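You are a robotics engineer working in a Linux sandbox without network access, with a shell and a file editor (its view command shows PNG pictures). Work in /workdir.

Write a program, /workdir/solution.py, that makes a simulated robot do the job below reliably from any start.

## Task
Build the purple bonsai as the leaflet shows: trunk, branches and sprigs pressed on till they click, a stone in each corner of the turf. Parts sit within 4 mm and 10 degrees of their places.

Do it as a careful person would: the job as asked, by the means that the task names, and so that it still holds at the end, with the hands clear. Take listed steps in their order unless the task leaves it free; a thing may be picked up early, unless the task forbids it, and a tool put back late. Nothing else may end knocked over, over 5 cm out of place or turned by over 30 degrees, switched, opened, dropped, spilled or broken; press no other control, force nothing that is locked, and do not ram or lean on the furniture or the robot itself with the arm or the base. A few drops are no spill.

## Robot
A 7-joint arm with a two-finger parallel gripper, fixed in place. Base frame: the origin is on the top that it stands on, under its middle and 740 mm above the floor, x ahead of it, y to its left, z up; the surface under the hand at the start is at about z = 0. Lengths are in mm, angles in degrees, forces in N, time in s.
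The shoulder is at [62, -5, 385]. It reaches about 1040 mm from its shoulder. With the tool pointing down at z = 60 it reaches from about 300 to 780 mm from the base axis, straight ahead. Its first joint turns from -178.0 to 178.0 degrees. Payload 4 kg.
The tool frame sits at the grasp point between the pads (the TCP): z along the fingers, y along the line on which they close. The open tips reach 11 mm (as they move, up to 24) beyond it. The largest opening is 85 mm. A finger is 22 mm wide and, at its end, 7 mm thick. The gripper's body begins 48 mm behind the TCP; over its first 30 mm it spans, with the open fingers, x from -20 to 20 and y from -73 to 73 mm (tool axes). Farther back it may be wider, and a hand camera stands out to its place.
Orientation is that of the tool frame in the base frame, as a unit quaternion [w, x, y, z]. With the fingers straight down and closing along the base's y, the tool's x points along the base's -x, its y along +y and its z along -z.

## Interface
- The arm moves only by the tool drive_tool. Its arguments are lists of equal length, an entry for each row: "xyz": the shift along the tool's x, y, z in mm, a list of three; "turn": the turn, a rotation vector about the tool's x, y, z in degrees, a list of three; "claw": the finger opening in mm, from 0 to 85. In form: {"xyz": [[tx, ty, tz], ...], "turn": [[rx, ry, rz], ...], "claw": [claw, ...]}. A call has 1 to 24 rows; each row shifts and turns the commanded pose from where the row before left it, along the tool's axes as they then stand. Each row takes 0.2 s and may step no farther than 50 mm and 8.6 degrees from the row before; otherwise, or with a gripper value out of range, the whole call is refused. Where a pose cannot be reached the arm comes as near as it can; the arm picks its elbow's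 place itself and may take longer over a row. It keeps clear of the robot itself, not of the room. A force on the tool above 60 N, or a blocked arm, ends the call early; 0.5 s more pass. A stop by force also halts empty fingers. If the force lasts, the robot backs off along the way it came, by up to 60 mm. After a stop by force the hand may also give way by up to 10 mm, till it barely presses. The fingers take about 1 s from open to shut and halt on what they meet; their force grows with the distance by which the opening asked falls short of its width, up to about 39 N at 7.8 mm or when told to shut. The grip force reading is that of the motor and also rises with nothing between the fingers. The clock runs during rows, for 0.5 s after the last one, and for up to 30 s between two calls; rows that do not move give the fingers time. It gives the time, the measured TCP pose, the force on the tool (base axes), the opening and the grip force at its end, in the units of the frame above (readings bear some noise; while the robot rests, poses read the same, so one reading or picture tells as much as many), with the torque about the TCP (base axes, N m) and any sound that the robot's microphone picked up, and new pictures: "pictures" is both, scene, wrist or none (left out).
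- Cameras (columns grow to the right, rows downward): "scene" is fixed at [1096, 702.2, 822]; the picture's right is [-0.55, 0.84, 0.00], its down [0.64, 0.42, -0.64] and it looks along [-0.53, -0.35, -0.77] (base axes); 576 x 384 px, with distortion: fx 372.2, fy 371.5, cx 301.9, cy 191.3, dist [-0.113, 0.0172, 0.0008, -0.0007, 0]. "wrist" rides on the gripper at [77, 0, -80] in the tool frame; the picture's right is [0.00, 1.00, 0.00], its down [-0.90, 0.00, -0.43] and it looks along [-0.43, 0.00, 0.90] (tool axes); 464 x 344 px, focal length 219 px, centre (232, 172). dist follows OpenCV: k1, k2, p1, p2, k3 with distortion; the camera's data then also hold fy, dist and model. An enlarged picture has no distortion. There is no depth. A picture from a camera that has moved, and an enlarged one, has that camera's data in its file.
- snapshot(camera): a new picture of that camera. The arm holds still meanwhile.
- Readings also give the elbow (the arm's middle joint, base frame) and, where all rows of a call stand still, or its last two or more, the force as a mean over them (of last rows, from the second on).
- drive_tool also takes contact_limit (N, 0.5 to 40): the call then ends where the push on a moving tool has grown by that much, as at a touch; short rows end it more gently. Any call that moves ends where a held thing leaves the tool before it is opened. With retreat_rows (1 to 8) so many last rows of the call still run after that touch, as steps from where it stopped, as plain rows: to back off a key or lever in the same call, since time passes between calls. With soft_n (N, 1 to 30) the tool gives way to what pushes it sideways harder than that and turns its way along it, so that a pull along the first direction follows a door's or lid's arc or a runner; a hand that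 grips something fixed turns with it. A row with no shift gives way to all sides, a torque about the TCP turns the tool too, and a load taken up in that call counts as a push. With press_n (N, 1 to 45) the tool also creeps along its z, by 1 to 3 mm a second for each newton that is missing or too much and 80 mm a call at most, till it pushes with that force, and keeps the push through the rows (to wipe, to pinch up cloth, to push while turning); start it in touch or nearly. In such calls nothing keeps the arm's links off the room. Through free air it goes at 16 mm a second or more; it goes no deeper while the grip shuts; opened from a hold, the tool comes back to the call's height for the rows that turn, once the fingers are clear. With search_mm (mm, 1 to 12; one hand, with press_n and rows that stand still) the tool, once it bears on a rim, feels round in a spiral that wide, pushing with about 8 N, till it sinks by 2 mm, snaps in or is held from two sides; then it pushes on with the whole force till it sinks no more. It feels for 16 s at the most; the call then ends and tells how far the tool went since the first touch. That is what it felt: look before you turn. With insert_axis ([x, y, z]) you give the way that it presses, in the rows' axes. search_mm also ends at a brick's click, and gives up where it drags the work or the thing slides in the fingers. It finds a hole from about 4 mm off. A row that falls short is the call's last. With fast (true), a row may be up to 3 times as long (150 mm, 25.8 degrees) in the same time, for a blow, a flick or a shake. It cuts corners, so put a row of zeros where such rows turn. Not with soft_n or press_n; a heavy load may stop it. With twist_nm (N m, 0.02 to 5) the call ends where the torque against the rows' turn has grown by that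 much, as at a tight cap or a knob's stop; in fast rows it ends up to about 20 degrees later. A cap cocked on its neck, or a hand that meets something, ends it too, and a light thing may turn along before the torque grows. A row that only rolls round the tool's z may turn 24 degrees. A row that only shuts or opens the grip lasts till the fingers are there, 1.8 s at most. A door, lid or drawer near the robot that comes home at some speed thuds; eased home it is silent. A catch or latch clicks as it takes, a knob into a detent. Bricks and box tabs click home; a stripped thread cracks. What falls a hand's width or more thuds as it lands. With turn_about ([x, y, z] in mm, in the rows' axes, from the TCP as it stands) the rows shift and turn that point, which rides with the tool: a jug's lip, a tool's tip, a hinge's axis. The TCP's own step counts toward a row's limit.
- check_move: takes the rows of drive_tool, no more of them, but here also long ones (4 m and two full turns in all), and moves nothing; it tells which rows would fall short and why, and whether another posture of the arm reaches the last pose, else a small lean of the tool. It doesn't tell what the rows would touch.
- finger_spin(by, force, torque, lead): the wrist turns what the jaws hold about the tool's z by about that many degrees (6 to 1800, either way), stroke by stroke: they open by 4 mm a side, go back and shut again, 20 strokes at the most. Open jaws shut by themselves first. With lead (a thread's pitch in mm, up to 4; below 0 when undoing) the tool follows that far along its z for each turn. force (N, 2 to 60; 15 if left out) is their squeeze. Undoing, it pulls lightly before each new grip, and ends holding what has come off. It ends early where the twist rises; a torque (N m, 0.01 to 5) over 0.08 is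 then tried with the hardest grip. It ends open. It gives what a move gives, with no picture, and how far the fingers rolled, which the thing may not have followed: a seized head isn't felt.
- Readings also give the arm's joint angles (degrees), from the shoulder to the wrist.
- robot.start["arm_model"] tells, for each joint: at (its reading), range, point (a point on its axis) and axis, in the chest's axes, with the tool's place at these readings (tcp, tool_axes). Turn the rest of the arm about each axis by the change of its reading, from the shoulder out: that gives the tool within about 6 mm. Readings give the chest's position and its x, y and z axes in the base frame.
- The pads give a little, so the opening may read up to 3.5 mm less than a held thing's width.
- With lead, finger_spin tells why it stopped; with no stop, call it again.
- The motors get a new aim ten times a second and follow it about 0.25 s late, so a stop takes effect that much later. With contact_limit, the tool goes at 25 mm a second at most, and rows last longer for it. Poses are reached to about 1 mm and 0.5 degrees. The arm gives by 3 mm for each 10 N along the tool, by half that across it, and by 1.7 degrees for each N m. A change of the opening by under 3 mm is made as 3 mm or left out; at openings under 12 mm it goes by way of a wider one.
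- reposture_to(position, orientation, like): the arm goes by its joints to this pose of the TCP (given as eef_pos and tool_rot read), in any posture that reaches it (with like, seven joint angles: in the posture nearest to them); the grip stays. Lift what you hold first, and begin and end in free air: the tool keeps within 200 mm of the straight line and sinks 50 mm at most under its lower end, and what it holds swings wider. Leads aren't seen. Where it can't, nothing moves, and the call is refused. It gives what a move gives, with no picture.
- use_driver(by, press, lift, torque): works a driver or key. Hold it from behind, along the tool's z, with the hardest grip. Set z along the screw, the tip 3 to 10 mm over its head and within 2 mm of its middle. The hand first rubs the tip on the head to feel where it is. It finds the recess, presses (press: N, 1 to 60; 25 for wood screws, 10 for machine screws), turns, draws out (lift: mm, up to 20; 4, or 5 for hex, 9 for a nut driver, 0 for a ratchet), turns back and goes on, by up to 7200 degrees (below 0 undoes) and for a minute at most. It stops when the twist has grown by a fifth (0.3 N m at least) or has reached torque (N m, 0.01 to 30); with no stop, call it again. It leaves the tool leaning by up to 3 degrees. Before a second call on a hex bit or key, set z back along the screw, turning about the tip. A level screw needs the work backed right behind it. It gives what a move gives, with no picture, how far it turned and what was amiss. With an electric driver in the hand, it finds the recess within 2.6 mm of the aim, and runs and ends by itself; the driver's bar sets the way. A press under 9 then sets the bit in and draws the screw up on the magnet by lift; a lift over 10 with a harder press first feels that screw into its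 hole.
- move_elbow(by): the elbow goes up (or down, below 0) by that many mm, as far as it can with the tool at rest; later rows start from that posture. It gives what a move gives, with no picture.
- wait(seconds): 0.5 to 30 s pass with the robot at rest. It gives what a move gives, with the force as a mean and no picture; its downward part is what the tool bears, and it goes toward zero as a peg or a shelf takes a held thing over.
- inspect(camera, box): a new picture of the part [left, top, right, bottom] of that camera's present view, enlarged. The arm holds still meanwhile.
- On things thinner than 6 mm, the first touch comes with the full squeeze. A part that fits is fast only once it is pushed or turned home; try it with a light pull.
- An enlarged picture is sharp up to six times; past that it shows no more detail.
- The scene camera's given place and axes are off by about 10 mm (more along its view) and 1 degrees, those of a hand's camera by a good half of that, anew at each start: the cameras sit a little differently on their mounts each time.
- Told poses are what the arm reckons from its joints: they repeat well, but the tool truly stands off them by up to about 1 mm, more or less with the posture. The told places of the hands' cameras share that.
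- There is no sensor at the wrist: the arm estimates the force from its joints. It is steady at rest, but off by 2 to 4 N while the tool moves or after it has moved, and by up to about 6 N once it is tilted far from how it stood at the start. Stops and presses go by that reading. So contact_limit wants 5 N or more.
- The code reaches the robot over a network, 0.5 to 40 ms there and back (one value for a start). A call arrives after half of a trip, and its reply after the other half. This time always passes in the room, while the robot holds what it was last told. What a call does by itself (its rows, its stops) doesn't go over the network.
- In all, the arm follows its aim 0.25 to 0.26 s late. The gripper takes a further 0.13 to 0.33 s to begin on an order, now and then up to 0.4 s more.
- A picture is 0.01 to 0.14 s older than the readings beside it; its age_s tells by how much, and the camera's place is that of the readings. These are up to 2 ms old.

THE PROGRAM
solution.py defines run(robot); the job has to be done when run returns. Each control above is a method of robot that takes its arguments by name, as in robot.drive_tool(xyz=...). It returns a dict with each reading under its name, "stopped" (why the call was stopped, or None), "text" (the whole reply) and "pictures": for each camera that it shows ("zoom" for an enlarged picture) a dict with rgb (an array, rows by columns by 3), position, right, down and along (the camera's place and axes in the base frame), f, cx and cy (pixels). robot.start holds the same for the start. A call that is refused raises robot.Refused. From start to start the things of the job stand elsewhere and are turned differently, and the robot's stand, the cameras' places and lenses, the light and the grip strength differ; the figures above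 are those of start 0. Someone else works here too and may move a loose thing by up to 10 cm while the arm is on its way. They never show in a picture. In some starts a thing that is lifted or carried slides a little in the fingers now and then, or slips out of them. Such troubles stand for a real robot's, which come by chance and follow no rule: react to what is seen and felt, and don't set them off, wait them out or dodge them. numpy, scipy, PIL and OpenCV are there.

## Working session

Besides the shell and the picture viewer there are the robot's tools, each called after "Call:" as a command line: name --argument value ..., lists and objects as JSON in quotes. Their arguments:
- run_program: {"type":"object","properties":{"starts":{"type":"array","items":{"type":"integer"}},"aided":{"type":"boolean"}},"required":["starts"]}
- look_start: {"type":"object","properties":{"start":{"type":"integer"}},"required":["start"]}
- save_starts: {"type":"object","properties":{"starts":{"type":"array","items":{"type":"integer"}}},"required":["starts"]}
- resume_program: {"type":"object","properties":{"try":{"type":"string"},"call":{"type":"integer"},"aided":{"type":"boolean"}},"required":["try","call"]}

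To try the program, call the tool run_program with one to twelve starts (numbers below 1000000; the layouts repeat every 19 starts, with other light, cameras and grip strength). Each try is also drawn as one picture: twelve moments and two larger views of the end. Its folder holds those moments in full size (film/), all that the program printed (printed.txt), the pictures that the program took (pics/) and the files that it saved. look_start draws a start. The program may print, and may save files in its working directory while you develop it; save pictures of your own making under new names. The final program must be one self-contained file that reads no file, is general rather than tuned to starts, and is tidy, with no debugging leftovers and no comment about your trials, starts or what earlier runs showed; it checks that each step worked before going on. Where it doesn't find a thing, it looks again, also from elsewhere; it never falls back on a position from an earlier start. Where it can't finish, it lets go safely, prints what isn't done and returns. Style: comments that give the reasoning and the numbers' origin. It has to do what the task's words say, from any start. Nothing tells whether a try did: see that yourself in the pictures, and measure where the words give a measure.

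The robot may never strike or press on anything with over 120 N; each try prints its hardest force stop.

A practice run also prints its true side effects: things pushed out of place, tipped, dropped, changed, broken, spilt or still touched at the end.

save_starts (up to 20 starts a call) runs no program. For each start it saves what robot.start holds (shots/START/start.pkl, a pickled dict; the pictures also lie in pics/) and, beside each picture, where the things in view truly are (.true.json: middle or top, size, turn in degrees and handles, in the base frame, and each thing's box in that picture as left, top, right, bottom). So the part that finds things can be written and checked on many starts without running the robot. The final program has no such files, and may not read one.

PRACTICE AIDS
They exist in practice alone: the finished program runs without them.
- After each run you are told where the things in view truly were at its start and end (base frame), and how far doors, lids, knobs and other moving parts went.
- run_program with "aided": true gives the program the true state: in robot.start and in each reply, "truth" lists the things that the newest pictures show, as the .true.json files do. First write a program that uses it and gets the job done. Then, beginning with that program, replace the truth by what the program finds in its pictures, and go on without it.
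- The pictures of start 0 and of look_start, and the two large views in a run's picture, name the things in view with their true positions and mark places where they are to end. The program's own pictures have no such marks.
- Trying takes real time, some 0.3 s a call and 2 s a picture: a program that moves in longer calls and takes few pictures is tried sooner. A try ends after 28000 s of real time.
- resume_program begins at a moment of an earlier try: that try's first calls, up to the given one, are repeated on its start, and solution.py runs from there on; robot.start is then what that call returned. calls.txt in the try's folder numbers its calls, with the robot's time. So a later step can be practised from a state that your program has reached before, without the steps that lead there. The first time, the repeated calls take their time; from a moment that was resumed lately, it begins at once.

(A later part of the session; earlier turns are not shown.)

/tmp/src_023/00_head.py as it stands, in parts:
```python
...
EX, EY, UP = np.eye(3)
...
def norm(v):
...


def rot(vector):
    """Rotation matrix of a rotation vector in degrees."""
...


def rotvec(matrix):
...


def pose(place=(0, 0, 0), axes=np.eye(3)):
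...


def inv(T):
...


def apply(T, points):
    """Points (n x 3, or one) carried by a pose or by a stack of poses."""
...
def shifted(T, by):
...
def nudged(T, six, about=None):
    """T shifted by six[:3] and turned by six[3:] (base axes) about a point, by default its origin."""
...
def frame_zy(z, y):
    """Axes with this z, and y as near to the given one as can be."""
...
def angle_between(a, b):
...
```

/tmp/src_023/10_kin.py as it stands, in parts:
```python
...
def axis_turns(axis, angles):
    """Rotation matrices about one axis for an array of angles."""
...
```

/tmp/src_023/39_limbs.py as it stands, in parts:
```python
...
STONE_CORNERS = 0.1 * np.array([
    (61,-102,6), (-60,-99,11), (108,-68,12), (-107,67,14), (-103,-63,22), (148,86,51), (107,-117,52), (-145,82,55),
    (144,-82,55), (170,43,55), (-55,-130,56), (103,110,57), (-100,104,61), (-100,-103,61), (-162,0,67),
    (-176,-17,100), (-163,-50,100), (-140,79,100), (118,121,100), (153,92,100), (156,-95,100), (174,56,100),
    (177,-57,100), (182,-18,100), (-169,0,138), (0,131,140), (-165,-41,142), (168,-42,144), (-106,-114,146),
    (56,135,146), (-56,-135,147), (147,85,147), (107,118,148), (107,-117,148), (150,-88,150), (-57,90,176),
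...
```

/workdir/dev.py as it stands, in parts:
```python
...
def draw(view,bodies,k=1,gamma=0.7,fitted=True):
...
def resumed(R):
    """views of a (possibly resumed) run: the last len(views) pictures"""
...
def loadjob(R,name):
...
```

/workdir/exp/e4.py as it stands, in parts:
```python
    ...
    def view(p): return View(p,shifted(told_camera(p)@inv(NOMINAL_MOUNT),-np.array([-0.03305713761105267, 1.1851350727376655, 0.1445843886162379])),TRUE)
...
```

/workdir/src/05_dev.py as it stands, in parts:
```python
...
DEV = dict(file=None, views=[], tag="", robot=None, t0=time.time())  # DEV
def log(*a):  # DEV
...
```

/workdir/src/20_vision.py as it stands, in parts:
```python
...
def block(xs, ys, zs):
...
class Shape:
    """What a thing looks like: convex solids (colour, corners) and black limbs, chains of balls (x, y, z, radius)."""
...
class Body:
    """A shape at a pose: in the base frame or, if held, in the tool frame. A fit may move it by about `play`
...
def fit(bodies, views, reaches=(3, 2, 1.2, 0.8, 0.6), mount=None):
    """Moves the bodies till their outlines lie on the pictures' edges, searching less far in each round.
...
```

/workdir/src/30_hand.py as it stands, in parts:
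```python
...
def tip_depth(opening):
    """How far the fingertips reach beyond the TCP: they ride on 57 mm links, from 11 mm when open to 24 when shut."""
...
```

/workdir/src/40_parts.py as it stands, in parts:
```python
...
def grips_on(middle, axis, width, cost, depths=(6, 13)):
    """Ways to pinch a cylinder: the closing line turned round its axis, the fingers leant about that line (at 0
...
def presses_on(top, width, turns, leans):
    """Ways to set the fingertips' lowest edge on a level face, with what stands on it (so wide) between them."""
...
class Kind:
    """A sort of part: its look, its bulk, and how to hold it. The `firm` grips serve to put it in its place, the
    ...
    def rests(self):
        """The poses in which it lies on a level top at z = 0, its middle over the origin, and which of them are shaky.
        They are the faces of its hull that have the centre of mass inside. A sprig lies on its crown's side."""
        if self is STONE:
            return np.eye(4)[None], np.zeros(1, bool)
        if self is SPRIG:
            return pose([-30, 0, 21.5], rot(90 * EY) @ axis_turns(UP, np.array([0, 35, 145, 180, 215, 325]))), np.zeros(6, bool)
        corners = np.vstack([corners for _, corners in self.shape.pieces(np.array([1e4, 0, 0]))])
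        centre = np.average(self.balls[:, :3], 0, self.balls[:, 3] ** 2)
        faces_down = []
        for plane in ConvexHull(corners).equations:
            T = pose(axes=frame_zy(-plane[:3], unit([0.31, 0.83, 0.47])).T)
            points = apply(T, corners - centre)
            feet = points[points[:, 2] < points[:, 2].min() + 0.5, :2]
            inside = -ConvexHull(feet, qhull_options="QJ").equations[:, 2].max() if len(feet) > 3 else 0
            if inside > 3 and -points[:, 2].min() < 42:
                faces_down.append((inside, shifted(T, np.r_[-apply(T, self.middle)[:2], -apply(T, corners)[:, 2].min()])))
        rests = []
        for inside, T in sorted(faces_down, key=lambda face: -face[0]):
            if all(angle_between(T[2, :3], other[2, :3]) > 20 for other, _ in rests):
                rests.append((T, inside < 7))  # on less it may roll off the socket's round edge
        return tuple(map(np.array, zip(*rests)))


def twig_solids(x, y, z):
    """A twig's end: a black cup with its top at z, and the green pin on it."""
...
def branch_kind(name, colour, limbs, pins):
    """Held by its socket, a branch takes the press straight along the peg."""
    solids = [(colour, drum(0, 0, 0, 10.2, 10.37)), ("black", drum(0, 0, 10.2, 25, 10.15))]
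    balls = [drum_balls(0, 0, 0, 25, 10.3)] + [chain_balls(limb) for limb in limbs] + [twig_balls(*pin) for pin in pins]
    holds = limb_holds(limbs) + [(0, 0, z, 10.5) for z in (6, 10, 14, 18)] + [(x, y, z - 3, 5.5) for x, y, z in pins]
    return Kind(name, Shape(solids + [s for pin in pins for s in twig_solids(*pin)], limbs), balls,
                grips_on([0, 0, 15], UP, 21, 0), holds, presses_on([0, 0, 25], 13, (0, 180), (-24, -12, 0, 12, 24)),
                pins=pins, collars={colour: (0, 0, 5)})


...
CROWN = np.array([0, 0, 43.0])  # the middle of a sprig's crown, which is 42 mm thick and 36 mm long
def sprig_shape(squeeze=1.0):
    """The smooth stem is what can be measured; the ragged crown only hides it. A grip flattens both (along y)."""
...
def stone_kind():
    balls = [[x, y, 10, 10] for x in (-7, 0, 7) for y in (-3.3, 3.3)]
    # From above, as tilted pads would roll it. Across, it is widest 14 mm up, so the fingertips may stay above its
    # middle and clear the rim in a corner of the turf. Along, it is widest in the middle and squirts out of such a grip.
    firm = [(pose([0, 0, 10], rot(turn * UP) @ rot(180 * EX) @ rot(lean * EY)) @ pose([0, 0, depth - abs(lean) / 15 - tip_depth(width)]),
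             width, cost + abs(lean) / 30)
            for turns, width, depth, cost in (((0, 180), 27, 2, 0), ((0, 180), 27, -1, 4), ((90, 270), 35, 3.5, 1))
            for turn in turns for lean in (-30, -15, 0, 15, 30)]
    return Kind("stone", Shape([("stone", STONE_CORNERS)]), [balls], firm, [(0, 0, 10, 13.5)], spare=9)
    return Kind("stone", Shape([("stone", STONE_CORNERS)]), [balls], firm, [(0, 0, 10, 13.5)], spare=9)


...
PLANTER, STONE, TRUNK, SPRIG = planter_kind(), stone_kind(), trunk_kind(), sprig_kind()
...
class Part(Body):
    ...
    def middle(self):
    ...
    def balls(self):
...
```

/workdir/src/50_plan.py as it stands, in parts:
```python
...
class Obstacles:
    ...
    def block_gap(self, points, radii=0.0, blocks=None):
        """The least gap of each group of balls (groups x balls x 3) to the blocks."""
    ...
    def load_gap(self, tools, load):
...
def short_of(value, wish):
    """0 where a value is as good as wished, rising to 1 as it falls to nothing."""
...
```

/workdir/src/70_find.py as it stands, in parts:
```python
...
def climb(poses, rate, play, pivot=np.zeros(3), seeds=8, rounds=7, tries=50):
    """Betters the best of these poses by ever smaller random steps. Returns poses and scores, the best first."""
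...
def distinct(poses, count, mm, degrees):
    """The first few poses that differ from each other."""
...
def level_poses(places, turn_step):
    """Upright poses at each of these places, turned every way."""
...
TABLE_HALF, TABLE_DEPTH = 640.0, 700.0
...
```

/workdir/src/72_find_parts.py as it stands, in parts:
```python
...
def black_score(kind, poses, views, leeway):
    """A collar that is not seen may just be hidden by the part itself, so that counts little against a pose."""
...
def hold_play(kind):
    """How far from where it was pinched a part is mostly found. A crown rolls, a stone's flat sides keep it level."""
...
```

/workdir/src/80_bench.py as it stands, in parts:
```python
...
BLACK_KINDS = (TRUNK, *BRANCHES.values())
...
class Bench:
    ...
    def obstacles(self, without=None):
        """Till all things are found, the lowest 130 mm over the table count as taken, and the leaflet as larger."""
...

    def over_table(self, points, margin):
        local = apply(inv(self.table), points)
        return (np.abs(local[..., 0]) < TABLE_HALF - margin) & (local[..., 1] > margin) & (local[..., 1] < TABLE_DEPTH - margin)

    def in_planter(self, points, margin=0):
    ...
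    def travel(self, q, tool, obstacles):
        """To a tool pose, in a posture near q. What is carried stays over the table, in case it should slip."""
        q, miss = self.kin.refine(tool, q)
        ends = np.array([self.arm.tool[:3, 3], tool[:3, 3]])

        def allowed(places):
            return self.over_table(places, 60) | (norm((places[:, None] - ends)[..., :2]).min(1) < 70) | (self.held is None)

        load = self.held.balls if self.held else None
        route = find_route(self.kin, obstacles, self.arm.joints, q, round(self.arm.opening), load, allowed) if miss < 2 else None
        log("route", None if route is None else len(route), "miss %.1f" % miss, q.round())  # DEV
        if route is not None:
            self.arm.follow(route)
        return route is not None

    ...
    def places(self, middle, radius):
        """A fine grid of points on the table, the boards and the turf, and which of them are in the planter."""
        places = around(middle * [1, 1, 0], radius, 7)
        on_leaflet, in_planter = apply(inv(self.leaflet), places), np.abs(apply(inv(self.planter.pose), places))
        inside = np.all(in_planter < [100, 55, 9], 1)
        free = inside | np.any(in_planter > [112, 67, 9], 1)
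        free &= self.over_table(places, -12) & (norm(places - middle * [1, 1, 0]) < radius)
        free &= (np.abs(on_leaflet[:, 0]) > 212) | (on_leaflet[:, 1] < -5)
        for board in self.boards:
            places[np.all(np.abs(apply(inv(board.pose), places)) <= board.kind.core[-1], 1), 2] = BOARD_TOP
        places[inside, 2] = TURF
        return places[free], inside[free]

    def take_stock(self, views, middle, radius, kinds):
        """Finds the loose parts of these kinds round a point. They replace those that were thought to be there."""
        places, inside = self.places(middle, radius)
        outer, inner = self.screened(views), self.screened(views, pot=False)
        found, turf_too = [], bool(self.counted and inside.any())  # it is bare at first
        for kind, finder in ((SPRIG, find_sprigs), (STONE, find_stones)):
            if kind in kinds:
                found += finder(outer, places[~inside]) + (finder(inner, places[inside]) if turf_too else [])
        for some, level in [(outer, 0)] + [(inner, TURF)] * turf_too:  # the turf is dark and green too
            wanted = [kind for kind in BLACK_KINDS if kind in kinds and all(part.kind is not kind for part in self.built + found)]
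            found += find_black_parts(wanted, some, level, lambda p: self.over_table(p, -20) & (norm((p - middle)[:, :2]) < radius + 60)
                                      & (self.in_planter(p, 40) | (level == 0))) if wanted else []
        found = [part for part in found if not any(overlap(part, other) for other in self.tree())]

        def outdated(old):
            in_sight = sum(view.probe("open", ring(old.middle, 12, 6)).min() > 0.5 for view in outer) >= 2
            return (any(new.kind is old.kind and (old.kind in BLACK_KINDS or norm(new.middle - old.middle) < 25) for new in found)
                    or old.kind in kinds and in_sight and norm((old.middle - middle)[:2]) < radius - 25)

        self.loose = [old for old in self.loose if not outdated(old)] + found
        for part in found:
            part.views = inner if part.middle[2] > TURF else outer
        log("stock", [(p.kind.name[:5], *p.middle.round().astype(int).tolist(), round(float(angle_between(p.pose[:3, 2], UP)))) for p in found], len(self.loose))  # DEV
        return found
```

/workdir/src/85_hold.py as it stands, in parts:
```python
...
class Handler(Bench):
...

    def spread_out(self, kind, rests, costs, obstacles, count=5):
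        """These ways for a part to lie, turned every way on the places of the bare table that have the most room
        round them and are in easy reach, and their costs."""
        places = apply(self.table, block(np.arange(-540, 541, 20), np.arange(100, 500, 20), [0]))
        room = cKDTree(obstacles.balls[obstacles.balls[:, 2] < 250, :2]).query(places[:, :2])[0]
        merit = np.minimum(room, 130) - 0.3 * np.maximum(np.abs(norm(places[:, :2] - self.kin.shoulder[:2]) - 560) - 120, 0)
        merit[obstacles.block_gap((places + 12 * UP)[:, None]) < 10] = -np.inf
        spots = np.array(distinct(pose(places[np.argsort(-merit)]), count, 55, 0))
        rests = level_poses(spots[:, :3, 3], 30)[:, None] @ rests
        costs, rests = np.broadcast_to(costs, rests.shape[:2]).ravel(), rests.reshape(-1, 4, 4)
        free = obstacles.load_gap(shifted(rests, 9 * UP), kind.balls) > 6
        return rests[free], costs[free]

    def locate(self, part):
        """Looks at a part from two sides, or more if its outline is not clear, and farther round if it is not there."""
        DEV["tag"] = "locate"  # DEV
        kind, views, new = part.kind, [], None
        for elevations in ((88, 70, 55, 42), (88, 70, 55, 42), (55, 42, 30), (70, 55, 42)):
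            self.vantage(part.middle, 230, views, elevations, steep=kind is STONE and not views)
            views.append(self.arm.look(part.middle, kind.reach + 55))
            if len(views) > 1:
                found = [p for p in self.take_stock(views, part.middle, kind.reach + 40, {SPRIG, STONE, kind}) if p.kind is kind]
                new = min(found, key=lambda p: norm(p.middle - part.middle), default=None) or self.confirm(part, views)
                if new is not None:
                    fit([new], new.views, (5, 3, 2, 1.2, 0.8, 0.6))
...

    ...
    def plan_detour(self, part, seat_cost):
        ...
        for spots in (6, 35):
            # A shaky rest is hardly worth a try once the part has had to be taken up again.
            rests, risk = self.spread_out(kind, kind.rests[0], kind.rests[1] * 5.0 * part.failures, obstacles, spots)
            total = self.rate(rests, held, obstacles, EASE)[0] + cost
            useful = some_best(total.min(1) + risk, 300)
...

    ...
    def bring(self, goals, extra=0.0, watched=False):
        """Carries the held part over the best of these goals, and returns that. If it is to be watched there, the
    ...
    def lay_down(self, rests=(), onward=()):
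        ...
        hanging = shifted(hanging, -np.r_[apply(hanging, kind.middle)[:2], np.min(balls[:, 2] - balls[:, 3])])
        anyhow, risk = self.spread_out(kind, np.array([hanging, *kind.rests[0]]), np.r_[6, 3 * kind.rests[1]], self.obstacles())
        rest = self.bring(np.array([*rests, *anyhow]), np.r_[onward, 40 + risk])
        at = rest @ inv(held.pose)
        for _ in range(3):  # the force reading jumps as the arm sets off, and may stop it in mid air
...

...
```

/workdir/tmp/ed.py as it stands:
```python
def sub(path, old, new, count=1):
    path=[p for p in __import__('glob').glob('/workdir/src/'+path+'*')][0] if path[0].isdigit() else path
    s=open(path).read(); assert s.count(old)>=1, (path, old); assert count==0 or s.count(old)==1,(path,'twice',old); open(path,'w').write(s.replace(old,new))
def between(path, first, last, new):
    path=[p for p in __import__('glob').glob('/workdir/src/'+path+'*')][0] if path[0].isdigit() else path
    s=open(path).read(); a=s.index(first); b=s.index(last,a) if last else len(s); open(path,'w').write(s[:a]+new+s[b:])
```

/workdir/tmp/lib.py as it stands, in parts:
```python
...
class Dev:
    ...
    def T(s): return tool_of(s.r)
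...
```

```bash
cd /workdir && sed -n '1,/^def hold_play/p' src/72_find_parts.py; sed -n '1,50p' src/70_find.py
```

```text
def pallor_step(view, inner, outer, full):
    """How much paler the outer points look than the inner ones, from -1 to 1."""
    seen = (view.probe("open", inner) > 0.99) & (view.probe("open", outer) > 0.99)
    return np.clip((view.probe("pallor", outer) - view.probe("pallor", inner)) / full, -1, 1) * seen


def find_board(kind, views, places):
    """A board is told from the table by its slightly warmer colour. Its stripes mimic edges, so the steel pegs decide."""
    a, b = kind.core[-1, :2]
    ticks = np.linspace(-0.9, 0.9, 10)
    edge = np.vstack([block((-a, a), b * ticks, [BOARD_TOP]), block(a * ticks, (-b, b), [BOARD_TOP])])
    outward = np.where(np.abs(edge) >= [a, b, 99], np.sign(edge), 0)
    pegs = np.array(kind.pins)

    def steps(T, inner, outer, full):
        inner, outer = apply(T, inner), apply(T, outer)
        return np.array([pallor_step(view, inner, outer, full) * (np.abs(view.probe("pallor", outer) - 0.62) < 0.3)
                         * (view.probe("pallor", inner) > 0.3) * (view.probe("lilac", inner) < 0) for view in views])

    def rate(T, widths, peg_weight):
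        score = np.mean([steps(T, edge - w * outward, edge + w * outward, 0.06).mean((0, 2)) for w in widths], 0)
        if peg_weight:
            spots = np.minimum(*(np.abs(steps(T, pegs, pegs + side * EY, 0.12)) for side in (-14, 14)))
            score += peg_weight * spots.mean((0, 2))
        return score

    poses = level_poses(places, 10)
    poses = climb(poses[poses[:, 1, 0] >= 0], lambda T: rate(T, (8, 18, 35), 0), np.array([10, 10, 0, 0, 0, 4]), seeds=40, rounds=4, tries=30)[0]
    turns = axis_turns(UP, np.add.outer((0, 180), np.arange(-6, 7, 2)).ravel())
    near = pose(block(np.arange(-40, 41, 4), np.arange(-8, 9, 4), [0])[:, None], turns).reshape(-1, 4, 4)
    poses = np.vstack([T @ near for T in distinct(poses, 3, 25, 7)])
    poses, scores = climb(poses, lambda T: rate(T, (3, 8), 1), np.array([3, 3, 0, 0, 0, 1]), seeds=20, rounds=5, tries=30)
    log(kind.name, poses[0, :2, 3], "score %.2f" % scores[0])  # DEV
    return Part(kind, poses[0]) if scores[0] > 0.2 else None


def pick_peaks(points, votes, views, radius, need):
    """The points that most views vote for (views x points). Each one that is taken explains the votes along its rays."""
    peaks = []
    while True:
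        total = np.where((votes > 0.4).sum(0) >= need, votes.sum(0), -np.inf)
        if not len(total) or total.max() < 0.6 * need:
            return peaks
        peak = points[total.argmax()]
        peaks.append(peak)
        for row, view in zip(votes, views):
            behind = norm(np.cross(points - peak, unit(peak - view.pose[:3, 3]))) < radius
            row[behind] = np.minimum(row[behind], 0)
        votes[:, norm(points - peak) < 1.2 * radius] = -1


def facing(view, points, radius, count):
    """Round each point, a ring that faces the camera."""
    axes = frame_zy(points - view.pose[:3, 3], view.pose[:3, 1])
    return points[:, None] + ring([0, 0, 0], radius, count) @ np.swapaxes(axes, 1, 2)


def open_mean(view, values, points):
    """The mean over those points that are not hidden; it fades if most of them are."""
    return values.sum(-1) / np.maximum(view.probe("open", points).sum(-1), 0.55 * points.shape[-2])


def crown_votes(view, points):
    inner, outer = np.concatenate([facing(view, points, 8, 4), facing(view, points, 18, 12)], 1), facing(view, points, 29, 12)
    return open_mean(view, view.probe("lilac", inner), inner) - 0.5 * np.maximum(view.probe("purple", outer), 0).mean(-1)


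STEM_PROBES = np.vstack([ring([0, 0, z], 3, 4) for z in (3, 8, 13)])


def find_sprigs(views, places):
    """Crowns first (lying, propped up or standing), then the way each stem points."""
    points = (places[:, None] + np.outer((21, 32, 43), UP)).reshape(-1, 3)
    points = points[sum(view.probe("lilac", points) > 0 for view in views) >= min(2, len(views))]
    votes = np.array([crown_votes(view, points) for view in views]).reshape(len(views), -1)
    return [pose_sprig(views, crown, np.unique(places[norm((places - crown)[:, :2]) < 25, 2]))
            for crown in pick_peaks(points, votes, views, 27, min(2, len(views)))]


def pose_sprig(views, crown, levels):
    """Its crown is a drum, so it nearly always lies flat on one of these levels, or stands on either end."""

    def rate(T):
        stem = apply(T, STEM_PROBES)
        score = -0.3 * np.maximum(2 + levels[0] - stem[..., 2].min(-1), 0) - 0.3 * np.maximum(16 + levels[0] - apply(T, CROWN)[:, 2], 0)
        for view in views:
            beyond = view.probe("stem", apply(T, ring([0, 0, -7], 3, 4))).mean(-1)
            in_sight = norm(np.cross(T[:, :3, 2], unit(crown - view.pose[:3, 3]))) > 0.7
            in_sight |= T[:, :3, 2] @ (crown - view.pose[:3, 3]) > 0
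            shown = (view.probe("lilac", stem) + view.probe("stem", stem)).mean(-1) - 0.3 * beyond
            score += 2 * crown_votes(view, apply(T, CROWN)) + np.where(in_sight, shown, np.minimum(shown + 1, 1))
        return score / len(views)

    def best(stems, heights, play, handicap=0.0):
        """The probes only come near: a clear outline of the stem counts as well."""
        axes = frame_zy(stems, unit([0.31, 0.83, 0.47]))
        poses = np.vstack([pose(np.r_[crown[:2], z] - axes @ CROWN, axes) for z in heights])
        poses, scores = climb(poses, rate, np.array(play), CROWN, seeds=6, tries=40)
        sprig = Part(SPRIG, poses[0], np.maximum(0.6 * np.array(play), 0.3))
        fit([sprig], nearest, (4, 3, 2, 1.2, 0.8))
        return scores[0] + sprig.match * min(sprig.seen / 20, 1) - handicap, sprig

    nearest = sorted((view for view in views if view.probe("open", crown[None])[0] > 0.5),
                     key=lambda view: norm(view.pose[:3, 3] - crown) / view.focal[0])[:4]
    azimuths = np.arange(0, 360, 10)
    ways = [best(heading(azimuths), levels + 21, [3, 3, 0, 0, 0, 10]), best([UP], levels + 43, [3, 3, 0, 0, 0, 0]),
            best([-UP], levels + 17, [3, 3, 0, 0, 0, 0]),
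            best(np.vstack([heading(azimuths, e) for e in (-35, 0, 35)]), [crown[2]], [3, 3, 4, 10, 10, 10], 0.45)]
    DEV["sprig"] = [w[0] for w in ways]  # DEV
    return max(ways, key=lambda way: way[0])[1]


def stone_votes(view, points):
    inner, outer = facing(view, points, 6.5, 10), facing(view, points, 23, 10)
    return np.minimum(-open_mean(view, pallor_step(view, inner, outer, 0.1), outer), open_mean(view, view.probe("white", inner), inner))


def find_stones(views, places):
    points = places + 10 * UP
    points = points[sum(view.probe("white", points) > 0 for view in views) >= min(2, len(views))]
    votes = np.array([stone_votes(view, points) for view in views]).reshape(len(views), -1)
    return [pose_stone(views, middle - 10 * UP) for middle in pick_peaks(points, votes, views, 20, min(2, len(views)))]


def pose_stone(views, foot):
    """The votes follow the lit side and may be 8 mm off. The steepest views show the cleanest outline."""
    views = [view for view in views if view.probe("open", foot[None] + 10 * UP)[0] > 0.5]
    views = sorted(views, key=lambda view: -unit(view.pose[:3, 3] - foot)[2])[:3]
    rough = Part(STONE, pose(foot), (8, 8, 0.1, 0.1, 0.1, 40))
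    fit([rough], views, (12, 10, 8, 6, 5))
    stones = [Part(STONE, rough.pose @ T, (3, 3, 0.1, 0.3, 0.3, 25)) for T in level_poses([0, 0, 0], 45)]
    for stone in stones:
        fit([stone], views, (5, 4, 3, 2, 1.2, 0.8))
    return max(stones, key=lambda stone: stone.match)


@lru_cache(None)
def probes_of(kind):
    """Rows of colour, points, weight, and the leeway in mm that a collar's far side calls for."""
    black = np.vstack([limb[::2, :3] for limb in kind.shape.limbs] + [[0, 0, 16], [0, 0, 22]])
    return [("black", black, 2.0, 0), ("green", np.array(kind.pins) + 6 * UP, 0.35 * len(kind.pins), 2),
            *((colour, np.array([middle], float), 0.5, 12) for colour, middle in kind.collars.items())]


def black_score(kind, poses, views, leeway):
    """A collar that is not seen may just be hidden by the part itself, so that counts little against a pose."""
    score = 0
    for colour, points, weight, more in probes_of(kind):
        points = apply(poses, points)
        for view in views:
            score += weight * np.maximum(view.probe(colour, points, leeway + more), -0.3 if colour in kind.collars else -1).mean(-1)
    return score / len(views)


def find_spots(views, colour, level, allowed):
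    """Places where the views agree on a small patch of this colour; collars may show in one view only."""
    spots = [(view, view.blobs(colour)[0][:40]) for view in views]
    points = np.vstack([view.on_level(pixels, level + z) for view, pixels in spots for z in range(4, 110, 5)])
    points = points[allowed(points)]
    points = points[np.all([view.probe("black", points, 40) + view.probe("open", points) > -0.2 for view in views], 0)]
    votes = np.array([np.maximum(view.probe(colour, points, 8), -0.1) for view in views]).reshape(len(views), -1)
    return pick_peaks(points, votes, views, 12, min(2 if colour == "green" else 1, len(views)))[:14 if colour == "green" else 3]


ANY_TURN = Rotation.random(2000, random_state=0).as_matrix()


def black_candidates(kind, views, spots, level, allowed):
    """Hangs the part by its pins and collars on the spots of their colours, turned every way, and fits the best poses."""

    def rate(T, leeway):
        lowest = (apply(T, kind.balls[::5, :3])[..., 2] - kind.balls[::5, 3]).min(-1) - level  # it lies there or on a board
        return black_score(kind, T, views, leeway) - 0.04 * np.maximum(np.abs(lowest - 7) - 7 - leeway / 2, 0)

    hooks = [("green", pin + 6 * UP) for pin in kind.pins] + list(kind.collars.items())
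    poses = [pose(place - ANY_TURN @ hook, ANY_TURN) for colour, hook in hooks for place in spots[colour]]
    if not poses:
        return []
    poses = np.vstack(poses)
    lowest = apply(poses, np.array([[0, 0, 10], *kind.pins]))[..., 2].min(-1) - level
    poses = poses[(lowest > -8) & (lowest < 50) & allowed(apply(poses, kind.middle))]
    if not len(poses):
        return []
    poses = climb(poses, lambda T: rate(T, 20), np.array([4, 4, 4, 8, 8, 8]), kind.middle, seeds=100, rounds=4, tries=25)[0]
    poses = climb(poses, lambda T: rate(T, 5), np.array([3, 3, 3, 4, 4, 4]), kind.middle, seeds=40, rounds=6, tries=30)[0]
    parts = [Part(kind, T) for T in distinct(poses, 4, 15, 15)]
    for part in parts:
        fit([part], views, (5, 4, 3, 2, 1.2, 0.8))
        part.rank = part.match + 0.3 * rate(part.pose[None], 5)[0]
    log(kind.name, [(round(p.rank, 2), round(p.match, 2), p.middle.round()) for p in parts])  # DEV
    return [part for part in parts if part.match > 0.33]


def find_black_parts(kinds, views, level, allowed):
    """The branches are much alike, so each place goes to the kind that fits it best."""
    spots = {colour: find_spots(views, colour, level, allowed) for colour in {"green"}.union(*(kind.collars for kind in kinds))}
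    found = []
    for part in sorted((part for kind in kinds for part in black_candidates(kind, views, spots, level, allowed)), key=lambda p: -p.rank):
        if all(other.kind is not part.kind and not overlap(part, other) for other in found):
            found.append(part)
    return found


def overlap(a, b):
    return (cKDTree(a.balls[:, :3]).query(b.balls[:, :3])[0] < 7).mean() > 0.15


def hold_play(kind):
# ---------------------------------------------------------------- finding things
# A thing is first found by probes, points that should (weight > 0) or should not show a colour; then its outline is fitted.

def probe_score(poses, probes, views):
    return sum(weight * view.probe(colour, apply(poses, points)).mean(-1) for view in views for colour, points, weight in probes)


def climb(poses, rate, play, pivot=np.zeros(3), seeds=8, rounds=7, tries=50):
    """Betters the best of these poses by ever smaller random steps. Returns poses and scores, the best first."""
    random = np.random.default_rng(0)
    scores = np.concatenate([rate(poses[k:k + 4000]) for k in range(0, len(poses), 4000)])
    poses = poses[np.argsort(-scores)[:seeds]]
    for k in range(rounds):
        six = random.normal(size=(len(poses), tries, 6)) * play * 0.7 ** k
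        six[:, 0] = 0
        turns = rot(six[..., 3:].reshape(-1, 3)).reshape(len(poses), tries, 3, 3) @ poses[:, None, :3, :3]
        tried = pose(apply(poses, pivot)[:, None] + six[..., :3] - turns @ pivot, turns)
        scores = rate(tried.reshape(-1, 4, 4)).reshape(len(poses), tries)
        poses, scores = tried[np.arange(len(poses)), scores.argmax(1)], scores.max(1)
    order = np.argsort(-scores)
    return poses[order], scores[order]


def distinct(poses, count, mm, degrees):
    """The first few poses that differ from each other."""
    kept = []
    for T in poses:
        if len(kept) < count and all(np.any(np.greater(gap(T, other), (mm, degrees))) for other in kept):
            kept.append(T)
    return kept


def level_poses(places, turn_step):
    """Upright poses at each of these places, turned every way."""
    turns = axis_turns(UP, np.arange(0, 360, turn_step))
    return pose(np.reshape(places, (-1, 1, 3)), turns).reshape(-1, 4, 4)


def around(place, reach, step):
    ticks = np.arange(-reach, reach + 1, step)
    return place + block(ticks, ticks, [0])


def sheet(across, up):
    """Points on the leaflet, which leans back by 30 degrees. Its origin is the middle of its lower edge; it faces -y."""
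    return block(across, [0], up) @ np.array([EX, EY, heading(90, 60)])


def edge_probes(points, outward, steps):
    """Wood on the inside of an edge, and none outside it."""
```

```bash
cd /workdir && sed -n '/^def show/,$p' dev.py; cat > tmp/w3.py <<'E'
from dev import *
CASES=[('025_start0','trouble0',784),('025_start1','trouble0',839),('025_start4','trouble1',528)]
def case(R,S,line):
    job,steps=loadjob(R,S); V=resumed(R)
    L=open(f'runs/{R}/log.txt').read().splitlines()[:line]
    k=int([l for l in L if 'picture' in l][-1].split()[2])
    return job,V[k]
if __name__=='__main__':
    ims=[]
    for c in CASES:
        job,v=case(*c); ims.append(draw(v,[job.held],1))
    cv2.imwrite('tmp/a.png',np.hstack(ims))
E
python tmp/w3.py
```

```text
def show(im,k=2):
    m=(im==(255,255,0)).all(-1); im[cv2.dilate(m.astype(np.uint8),np.ones((k,k)))>0]=(255,255,0); return im
```

View /workdir/tmp/a.png

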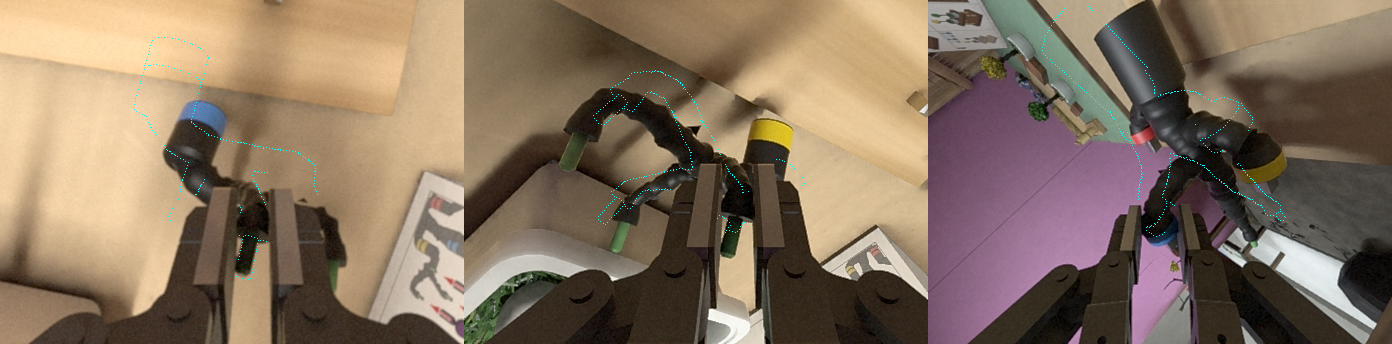

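```bash
cd /workdir && sed -n '/    def probe/,/^class \|^def /p' src/20_vision.py | head -50; sed -n '/^def fit/,$p' src/20_vision.py
```

```text
    def probe(self, colour, points, leeway=0):
        """The colour's mask at these points; 0 outside the picture. With leeway, it falls off over so many mm."""
        pixels, depth = self.project(points)
        if not leeway:
            return sample(self.mask(colour), pixels, 0) * (depth > 5)
        if (colour, "distance") not in self.masks:
            self.masks[colour, "distance"] = cv2.distanceTransform((self.mask(colour) <= 0).astype(np.uint8), cv2.DIST_L2, 3)
        miss = sample(self.masks[colour, "distance"], pixels) * depth / self.focal[0]
        return np.maximum(1 - 2 * miss / leeway, -1) * self.probe("open", points)

    def blobs(self, colour, least=3):
        """Middles and areas of the patches of a colour, the largest first."""
        _, _, stats, middles = cv2.connectedComponentsWithStats((self.mask(colour) > 0).astype(np.uint8))
        order = 1 + np.argsort(-stats[1:, cv2.CC_STAT_AREA])
        order = order[stats[order, cv2.CC_STAT_AREA] >= least]
        return middles[order], stats[order, cv2.CC_STAT_AREA]

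    def project(self, points):
        """Pixels and depths of points."""
        local = (points - self.pose[:3, 3]) @ self.pose[:3, :3]
        depth = local[..., 2]
        flat = local[..., :2] / np.maximum(depth, 1.0)[..., None]
        if self.dist.any():
            r2 = np.minimum(np.sum(flat ** 2, -1, keepdims=True), 2.0)
            flat = flat * (1 + self.dist[0] * r2 + self.dist[1] * r2 ** 2)
        return flat * self.focal + self.centre, depth

    def rays(self, pixels):
        bent = (np.asarray(pixels, float) - self.centre) / self.focal
        flat = bent
        for _ in range(8 if self.dist.any() else 0):
            r2 = np.sum(flat ** 2, -1, keepdims=True)
            flat = bent / (1 + self.dist[0] * r2 + self.dist[1] * r2 ** 2)
        return unit(np.concatenate([flat, np.ones_like(flat[..., :1])], -1) @ self.pose[:3, :3].T)

    def on_level(self, pixels, z):
        """Where the rays of these pixels meet the level z."""
        rays = self.rays(pixels)
        return self.pose[:3, 3] + rays * ((z - self.pose[2, 3]) / np.minimum(rays[..., 2], -0.02))[..., None]

    def shows(self, points, border=2):
        pixels, depth = self.project(points)
        return (depth > 5) & np.all((pixels >= border) & (pixels <= self.size - 1 - border), -1)


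def told_camera(picture):
def fit(bodies, views, reaches=(3, 2, 1.2, 0.8, 0.6), mount=None):
    """Moves the bodies till their outlines lie on the pictures' edges, searching less far in each round.
    Each view's camera may give a little. With a mount, that is fitted too and returned."""
    count = len(bodies)
    first_view = 6 * count + 6
    # Blur fattens a view's outlines by some 0.4 pixels, and a grip makes a sprig's stem look up to 0.6 mm leaner.
    play = np.concatenate([np.full(6, 1e-4) if b.play is None else b.play for b in bodies]
                          + [MOUNT_PLAY if mount is not None else np.full(6, 1e-4)]
                          + [np.r_[view.play, 0.4, 0.6] for view in views])
    state = np.zeros(len(play))
    starts, tools = [b.pose for b in bodies], [v.tool for v in views]
    cameras = [v.pose for v in views]
    first_mount = mount
    for reach in list(reaches) + [None]:
        H, g = np.diag(play ** -2.0), -state / play ** 2
        good, seen = np.zeros((2, len(views), count))
        for k, view in enumerate(views):
            o = measure_outline(view, bodies, reach or reaches[-1])
            if o is None:
                continue
            J = np.zeros((len(o["offset"]), len(play)))
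            column, counts = first_view + 8 * k, np.ones(len(J), bool)
            for number, body in enumerate(bodies):
                rows, pivot = o["body"] == number, apply(body.placed(view), body.pivot)
                counts[rows] = norm(o["point"][rows] - pivot) < body.focus
                J[rows, 6 * number:6 * number + 6] = twist_rows(o, rows, pivot, view.tool[:3, :3] if body.held else np.eye(3))
                if view.fixed or not body.held:
                    J[rows, column:column + 6] = -twist_rows(o, rows, (cameras[k] if view.fixed else tools[k])[:3, 3])
                J[rows, column + 7] = body.held * o["lilac"][rows] * o["scale"][rows]
            if not view.fixed:
                J[:, 6 * count:first_view] = -twist_rows(o, slice(None), view.pose[:3, 3], view.tool[:3, :3])
            J[:, column + 6] = np.hypot(1, 0.6 * o["scale"])  # the models too are fat or lean, by some 0.2 mm
            error = o["offset"] - J[:, column + 6:column + 8] @ state[column + 6:column + 8]
            width = np.maximum(0.3 * (reach or reaches[-1]) * o["scale"], 0.5)
            weight = counts * o["clear"] / (1 + (error / width) ** 2) ** 2 / np.maximum(width, 1.0) ** 2
            H += J.T @ (J * weight[:, None])
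            g += J.T @ (weight * error)
            np.add.at(good[k], o["body"], counts & (o["clear"] > 0.2) & (np.abs(error) < np.maximum(0.55 * o["scale"], 0.9)))
            np.add.at(seen[k], o["body"], counts)
        if reach is None:
            break
        state += np.linalg.solve(H, g)
        for number, body in enumerate(bodies):
            body.pose = nudged(starts[number], state[6 * number:6 * number + 6], apply(starts[number], body.pivot))
        if mount is not None:
            mount = nudged(first_mount, state[6 * count:first_view])
        for k, view in enumerate(views):
            give = state[first_view + 8 * k:]
            if view.fixed:
                view.pose = nudged(cameras[k], give)
            else:
                view.tool = nudged(tools[k], give)
                view.pose = view.tool @ (inv(tools[k]) @ cameras[k] if mount is None else mount)
    for number, body in enumerate(bodies):
        body.seen, body.seen_in = int(seen[:, number].sum()), good[:, number].astype(int)
        body.match = good[:, number].sum() / max(body.seen, 1)
    DEV["H"] = H  # DEV
    for view, tool, camera in zip(views, tools, cameras):
        view.fitted = view.pose
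        view.tool, view.pose = tool, camera if mount is None or view.fixed else tool @ mount
    return mount
```

```bash
cd /workdir && cat > tmp/e1.py <<'E'
from ed import *
between('72','def find_in_hand',None,'''def swung_poses(held, view, pinch):
    """Pinched by a twig or a collar, a black part may swing round by 40 degrees. These poses suit its colours best."""
    six = np.random.default_rng(0).normal(size=(3000, 6)) * [2, 1, 2, 15, 25, 15]
    pivot, turns = apply(inv(held.pose), pinch), rot(six[:, 3:]) @ held.pose[:3, :3]

    def rate(T):
        return black_score(held.kind, view.tool @ T, [view], 4) - 0.03 * norm((apply(T, pivot) - pinch) * [1, 3, 1])

    poses = climb(pose(pinch + six[:, :3] - turns @ pivot, turns), rate, np.array([2, 1, 2, 4, 4, 4]), pivot, seeds=60, rounds=5, tries=30)[0]
    return distinct(poses, 8, 6, 10)


def find_in_hand(held, view, opening):
    """The pads centre a part, but it may roll between them, turn or slide. If it is not found near where it is
    thought to be, fits start from farther and farther off."""
    kind, play, pinch = held.kind, hold_play(held.kind), np.array([0, 0, tip_depth(opening) - 9])
    if kind is SPRIG:
        held.shape = sprig_shape(min(opening / 40, 1))
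        held.pose = pose(held.pose[:3, 3], frame_zy(held.pose[:3, 2], EY))
        pinch = apply(held.pose, CROWN)
    if kind is STONE and opening < 29:  # it has turned its narrow side to the pads
        across = held.pose[:3, 1] * np.sign(held.pose[1, 1])
        held.pose = nudged(held.pose, np.r_[0, -held.middle[1], 0, np.degrees(np.cross(across, EY))], held.middle)
    random, trials = np.random.default_rng(0), []
    for count, scatter in ((1, 0), (8, 1), (20, 2)):
        starts = [nudged(held.pose, six, pinch) for six in scatter * random.normal(size=(count, 6)) * play * [1.5, 0.4, 1.5, 1.7, 1.7, 1.7]]
        if scatter == 1 and kind in BLACK_KINDS:
            starts += swung_poses(held, view, pinch)
        for start in starts:
            trial = Body(held.shape, start, max(1, scatter) * play, True, apply(inv(start), pinch))
            fit([trial], [view], (6, 5, 4, 3, 2, 1.2, 0.8, 0.6))
            moved = np.r_[apply(trial.pose @ inv(held.pose), pinch) - pinch, rotvec(trial.pose[:3, :3] @ held.pose[:3, :3].T)] / play
            trials.append((trial.match * min(trial.seen / 14, 1) - 0.015 * norm(moved), trial))
        score, best = max(trials, key=lambda trial: trial[0])
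        if score > (0.7 if kind is SPRIG else 0.5):
            break
    log("   in hand tries", len(trials), "score %.2f" % score)  # DEV
    if score > 0.25:
        held.pose, held.pivot = best.pose, best.pivot
    held.match, held.seen = best.match, best.seen
    return score > 0.25


''')
E
cd tmp && python e1.py; cd ..; cat > tmp/w4.py <<'E'
from w3 import *
ims=[]
for c in CASES:
    job,v=case(*c); b=job.held.pose; t=time.time()
    print(find_in_hand(job.held,v,v.meta['opening']),job.held.match,job.held.seen,rotvec(job.held.pose[:3,:3]@b[:3,:3].T),time.time()-t)
    ims.append(draw(v,[job.held],1))
cv2.imwrite('tmp/a.png',np.hstack(ims))
E
python tmp/w4.py
```

```text
True 0.6363636363636364 132 [ -8.46 -29.55  -9.64] 0.7386276721954346
True 0.5093632958801498 267 [ 11.32  10.63 -17.06] 1.6835310459136963
True 0.6352201257861635 318 [ 5.15 -0.34 16.74] 1.0580472946166992
```

```bash
cd /workdir && cat > tmp/e1.py <<'E'
from ed import *
sub('40','''    """Held by its socket, a branch takes the press straight along the peg."""
''','''    """Held by its socket, a branch takes the press straight along the peg. Held by its main limb, it can only be set
    on the peg, and best with the socket near by and on the hand camera's side."""
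''')
sub('40','''    return Kind(name, Shape(solids + [s for pin in pins for s in twig_solids(*pin)], limbs), balls,
                grips_on([0, 0, 15], UP, 21, 0), holds, presses_on([0, 0, 25], 13, (0, 180), (-24, -12, 0, 12, 24)),
                pins=pins, collars={colour: (0, 0, 5)})''','''    firm = grips_on([0, 0, 15], UP, 21, 0)
    for before, ball, after in zip(*(np.array(limbs[0])[k:] for k in range(3))):
        if 15 < ball[0] < 62:
            firm += [(tool, width, cost + 2.0 * (tool[0, 0] > 0))
                     for tool, width, cost in grips_on(ball[:3], (after - before)[:3], 12, 2.5 + ball[0] / 30, (8,))]
    return Kind(name, Shape(solids + [s for pin in pins for s in twig_solids(*pin)], limbs), balls, firm, holds,
                presses_on([0, 0, 25], 13, (0, 180), (-24, -12, 0, 12, 24)), pins=pins, collars={colour: (0, 0, 5)})''')
sub('40','''    return Kind("stone", Shape([("stone", STONE_CORNERS)]), [balls], firm, [(0, 0, 10, 13.5)], spare=9)
    return Kind("stone", Shape([("stone", STONE_CORNERS)]), [balls], firm, [(0, 0, 10, 13.5)], spare=9)
''','''    return Kind("stone", Shape([("stone", STONE_CORNERS)]), [balls], firm, [(0, 0, 10, 13.5)], spare=9)
''')
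E
cd tmp && python e1.py; cd ..; cat > tmp/w1.py <<'E'
from dev import *
for k in BLACK_KINDS:
    t=time.time(); g=k.grips; pad=apply(g['tool'],[0,0,15]); 
    print(k.name,len(g['cost']),'t %.1f'%(time.time()-t),np.histogram(pad[:,0],[-20,10,20,30,40,50,60,80])[0],np.unique(g['width'],return_counts=True))
    print('  rests',[(round(float(angle_between(T[:3,2],UP))),bool(s)) for T,s in zip(*k.rests)])
E
python tmp/w1.py; cat tmp/t16.py; ls tmp/stock*
```

```text
trunk 1675 t 0.6 [1290   28    0   46  154    0    0] (array([15., 16., 18., 19., 21., 24., 27.]), array([222, 320, 294,  76, 645,  86,  32]))
  rests [(74, False), (72, False), (89, False)]
long branch 533 t 0.1 [313  52  82  30   6  14  36] (array([12., 15., 18., 21., 24., 27.]), array([ 44, 162,  14, 247,  52,  14]))
  rests [(143, False), (52, False), (47, False), (90, True), (16, True)]
short branch 480 t 0.1 [286   4   6   0  10 150  24] (array([12., 15., 18., 21., 24., 27.]), array([162,  26,   6, 252,  30,   4]))
  rests [(138, False), (52, False), (50, False), (91, True), (91, True), (17, True)]
forked branch 618 t 0.1 [234   0   0  18 134 124 108] (array([12., 15., 18., 21., 24.]), array([284,  72,  28, 210,  24]))
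  rests [(58, False), (57, False), (128, False), (91, False), (90, True), (24, True)]
# planning dry run on stored survey data
import sys; sys.path.insert(0,'/workdir/tmp')
from stock import *
lo,hi=map(int,os.environ.get('R','0,99').split(','))
for n in [int(a) for a in sys.argv[1:]]:
    job=stock(n); out=[]
    for i,step in enumerate(leaflet_steps()[:hi+1]):
        t0=time.time(); parts=[p for p in job.loose if p.kind is step.kind]
        if not parts: out.append('MISSING'); job.built.append(step); continue
        part,sc=job.choose(step); txt=step.kind.name[:2]
        for rep in range(3*(i>=lo)):
            d=(job.pick_costs(part,part.kind.grips)[0]+sc).min(); part.failures+=1
            if d<=9: txt+='%.0f'%d; break
            try: g,tot,q,rests,on=job.plan_detour(part,sc)
            except Trouble: txt+='[none %.0f]'%d+str(part.middle.round().astype(int).tolist()); break
            if tot.min()+3>=d: txt+='%.0f(R%.0f)'%(d,tot.min()); break
            txt+='[%d:R%.0f]'%(len(tot),tot.min()); k=np.argmin(tot)
            r=np.argmin(job.rate(rests,subset(DEV["held"],[k]),job.obstacles(part),EASE)[0][:,0]+on); part.pose=rests[r]
        out.append(txt+('(%.0fs)'%(time.time()-t0) if time.time()-t0>12 else '')); job.loose.remove(part); job.built.append(step)
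    print(n,' '.join(out))
tmp/stock.py
tmp/stock0.pkl
tmp/stock1.pkl
tmp/stock10.pkl
tmp/stock12.pkl
tmp/stock16.pkl
tmp/stock18.pkl
tmp/stock2.pkl
tmp/stock3.pkl
tmp/stock4.pkl
tmp/stock6.pkl
tmp/stock9.pkl
```

```bash
cd /workdir && cat > tmp/e1.py <<'E'
from ed import *
sub('40','''its middle over the origin, and which of them are shaky.
        They are the faces of its hull that have the centre of mass inside. A sprig lies on its crown's side."""
        if self is STONE:
            return np.eye(4)[None], np.zeros(1, bool)
        if self is SPRIG:
            return pose([-30, 0, 21.5], rot(90 * EY) @ axis_turns(UP, np.array([0, 35, 145, 180, 215, 325]))), np.zeros(6, bool)
''','''its middle over the origin. They are the faces of its
        hull that have the centre of mass well inside. A sprig lies on its crown's side."""
        if self is STONE:
            return np.eye(4)[None]
        if self is SPRIG:
            return pose([-30, 0, 21.5], rot(90 * EY) @ axis_turns(UP, np.array([0, 35, 145, 180, 215, 325])))
''')
sub('40','''            if inside > 3 and -points[:, 2].min() < 42:''','''            if inside > 7 and -points[:, 2].min() < 42:  # with less it rolls off the socket's round edge''')
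sub('40','''        for inside, T in sorted(faces_down, key=lambda face: -face[0]):
            if all(angle_between(T[2, :3], other[2, :3]) > 20 for other, _ in rests):
                rests.append((T, inside < 7))  # on less it may roll off the socket's round edge
        return tuple(map(np.array, zip(*rests)))''','''        for _, T in sorted(faces_down, key=lambda face: -face[0]):
            if all(angle_between(T[2, :3], other[2, :3]) > 20 for other in rests):
                rests.append(T)
        return np.array(rests)''')
between('85','    def spread_out','    def locate','''    def spread_out(self, kind, rests, obstacles, count=5):
        """These ways for a part to lie, turned every way on the places of the bare table that have the most room
        round them and are in easy reach, and what each costs for being near the table's edge."""
        places = apply(self.table, block(np.arange(-540, 541, 20), np.arange(100, 500, 20), [0]))
        room = cKDTree(obstacles.balls[obstacles.balls[:, 2] < 250, :2]).query(places[:, :2])[0]
        merit = np.minimum(room, 130) - 0.3 * np.maximum(np.abs(norm(places[:, :2] - self.kin.shoulder[:2]) - 560) - 120, 0)
        merit -= 60 * short_of(self.to_edge(places), 180)
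        merit[obstacles.block_gap((places + 12 * UP)[:, None]) < 10] = -np.inf
        spots = np.array(distinct(pose(places[np.argsort(-merit)]), count, 55, 0))
        rests = (level_poses(spots[:, :3, 3], 30)[:, None] @ rests).reshape(-1, 4, 4)
        rests = rests[obstacles.load_gap(shifted(rests, 9 * UP), kind.balls) > 6]
        return rests, 5 * short_of(self.to_edge(apply(rests, kind.middle)), 180)

''')
sub('85','''            # A shaky rest is hardly worth a try once the part has had to be taken up again.
            rests, risk = self.spread_out(kind, kind.rests[0], kind.rests[1] * 5.0 * part.failures, obstacles, spots)
''','''            rests, risk = self.spread_out(kind, kind.rests, obstacles, spots)
''')
sub('85','''        anyhow, risk = self.spread_out(kind, np.array([hanging, *kind.rests[0]]), np.r_[6, 3 * kind.rests[1]], self.obstacles())
        rest = self.bring(np.array([*rests, *anyhow]), np.r_[onward, 40 + risk])
''','''        (steady, risk), (askew, more_risk) = (self.spread_out(kind, some, self.obstacles()) for some in (kind.rests, hanging[None]))
        rest = self.bring(np.array([*rests, *steady, *askew]), np.r_[onward, 40 + risk, 46 + more_risk])
''')
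sub('80','''    def over_table(self, points, margin):
        local = apply(inv(self.table), points)
        return (np.abs(local[..., 0]) < TABLE_HALF - margin) & (local[..., 1] > margin) & (local[..., 1] < TABLE_DEPTH - margin)
''','''    def to_edge(self, points):
        """How far points are inside the table's edges."""
        x, y, _ = np.moveaxis(apply(inv(self.table), points), -1, 0)
        return np.minimum(TABLE_HALF - np.abs(x), np.minimum(y, TABLE_DEPTH - y))
''')
sub('80','''What is carried stays over the table, in case it should slip."""''','''What is carried keeps off the table's edges, in case it should slip."""''')
sub('80','''        ends = np.array([self.arm.tool[:3, 3], tool[:3, 3]])

        def allowed(places):
            return self.over_table(places, 60) | (norm((places[:, None] - ends)[..., :2]).min(1) < 70) | (self.held is None)
''','''        ends = np.array([self.arm.tool[:3, 3], tool[:3, 3]])

        def allowed(places):
            margin = np.minimum(120, (self.to_edge(ends) - 25 + 0.15 * norm((places[:, None] - ends)[..., :2])).min(1))
            return (self.to_edge(places) > margin) | (self.held is None)
''')
sub('80','''free &= self.over_table(places, -12) & (norm''','''free &= (self.to_edge(places) > -12) & (norm''')
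sub('80','''lambda p: self.over_table(p, -20) & (norm''','''lambda p: (self.to_edge(p) > -20) & (norm''')
E
cd tmp && python e1.py; cd ..; grep -n "over_table(\|rests\[0\]" src/*; cat tmp/stock.py | tail -12; (R=4,17 python tmp/t16.py 0 1 2 3 4 6 > tmp/o1.txt 2>&1 &  R=4,17 python tmp/t16.py 9 10 12 16 18 > tmp/o2.txt 2>&1; wait; cat tmp/o1.txt tmp/o2.txt)
```

```text
        job.arm.mount=B['mount']
        job.table,job.leaflet,job.surveyed=B['table'],B['leaflet'],True; job.planter=Part(PLANTER,B['planter'])
        near=[v for v in V if v.tag=='near']+[v for v in V if v.tool is None][3:4]; far=[v for v in V if v.tag=='far']+[v for v in V if v.tool is None][1:2]
        job.boards=[find_board(k,job.screened(s),apply(job.table,block(side*np.arange(100,550,20),np.arange(100,450,20),[0]))) for k,s,side in zip(BOARDS,(near,far),(1,-1))]
        job.take_stock([v for v in V if v.tag=='cal']+near+far,apply(job.table,[0,300,0]),800,(SPRIG,STONE,*BLACK_KINDS))
        P=lambda p:(p.kind.name,p.pose)
        pickle.dump(dict(mount=B['mount'],table=job.table,leaflet=job.leaflet,planter=job.planter.pose,boards=[P(p) for p in job.boards],loose=[P(p) for p in job.loose]),open(f,'wb'))
    S=pickle.load(open(f,'rb')); job.arm.mount=S['mount']; job.table,job.leaflet,job.surveyed=S['table'],S['leaflet'],True; job.planter=Part(PLANTER,S['planter'])
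    job.boards=[Part(KINDS[k],T) for k,T in S['boards']]; job.loose=[Part(KINDS[k],T) for k,T in S['loose']]
    return job
if __name__=='__main__':
    for n in SURV: stock(n)
0 st st st st tr4 lo[66:R8]5 sh2 fo[74:R27][29:R27][46:R27](15s) sp1 sp2 sp2 sp2 sp3 sp3 sp[65:R8]3 sp3 sp5 sp[30:R8]2
1 st st st st tr[18:R12]4 lo[63:R7]5 sh[4:R15]8 fo[64:R29][46:R29][56:R29](14s) sp2 sp2 sp2 sp2 sp2 sp2 sp5 sp2 sp[62:R7]2 sp[61:R8]2
2 st st st st tr[36:R9]4 lo[70:R8]5 sh19(R22) fo[64:R27][37:R27][66:R27](15s) sp2 sp2 sp2 sp2 sp2 sp2 sp[62:R7]3 sp3 sp3 sp[77:R6]2
3 st st st st tr[11:R31][68:R28]5 lo[65:R8]5 sh8 fo[25:R29][60:R29][69:R28] sp2 sp2 sp2 sp2 sp2 sp2 sp3 sp2 sp3 sp[62:R4]1
4 st st st st tr[33:R13]4 lo[74:R8]5 sh2 fo[72:R27][41:R27][45:R27](13s) sp2 sp2 sp2 sp2 sp2 sp2 sp[62:R9]2 sp2 sp[63:R8]2 sp[41:R7]2
6 st st st st tr6 lo[61:R9]5 sh[63:R12]6 fo[61:R28][57:R28][62:R28](18s) sp2 sp2 sp2 sp2 sp2 sp3 sp[61:R8]3 sp4 sp[65:R7]4 sp[8:R10]2
9 st st st st tr[64:R9]4 lo[61:R7]5 sh[64:R10]6 fo[72:R28][49:R29][55:R29](20s) sp2 sp2 sp2 sp2 sp2 sp7 sp[69:R5]2 sp[68:R6]2 sp[61:R6]2 sp[53:R7]3
10 st st st st tr[64:R14]6 lo5 sh[87:R12]8 fo[69:R15]10(R14) sp2 sp2 sp2 sp3 sp3 sp4 sp[74:R11]5 sp7 sp[15:R7]2 sp[60:R10]3
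12 st st st st tr[8:R15]4 lo[65:R8]5 sh[22:R33][53:R12]8 fo[67:R29][56:R27][67:R27](19s) sp2 sp2 sp2 sp2 sp2 sp3 sp[64:R8]3 sp3 sp3 sp[61:R7]1
16 st st st st tr4 lo[60:R8]5 sh[62:R11]6 fo2 sp2 sp2 sp2 sp2 sp2 sp3 sp[65:R8]4 sp4 sp[31:R10]3 sp[37:R8]2
18 st st st st tr[62:R11]5 lo[69:R9]6 sh[67:R31][36:R29][50:R29](12s) fo[66:R13]8 sp2 sp3 sp3 sp4 sp4 sp6 sp6 sp[65:R6]2 sp[50:R8]3 sp[64:R8]4
```

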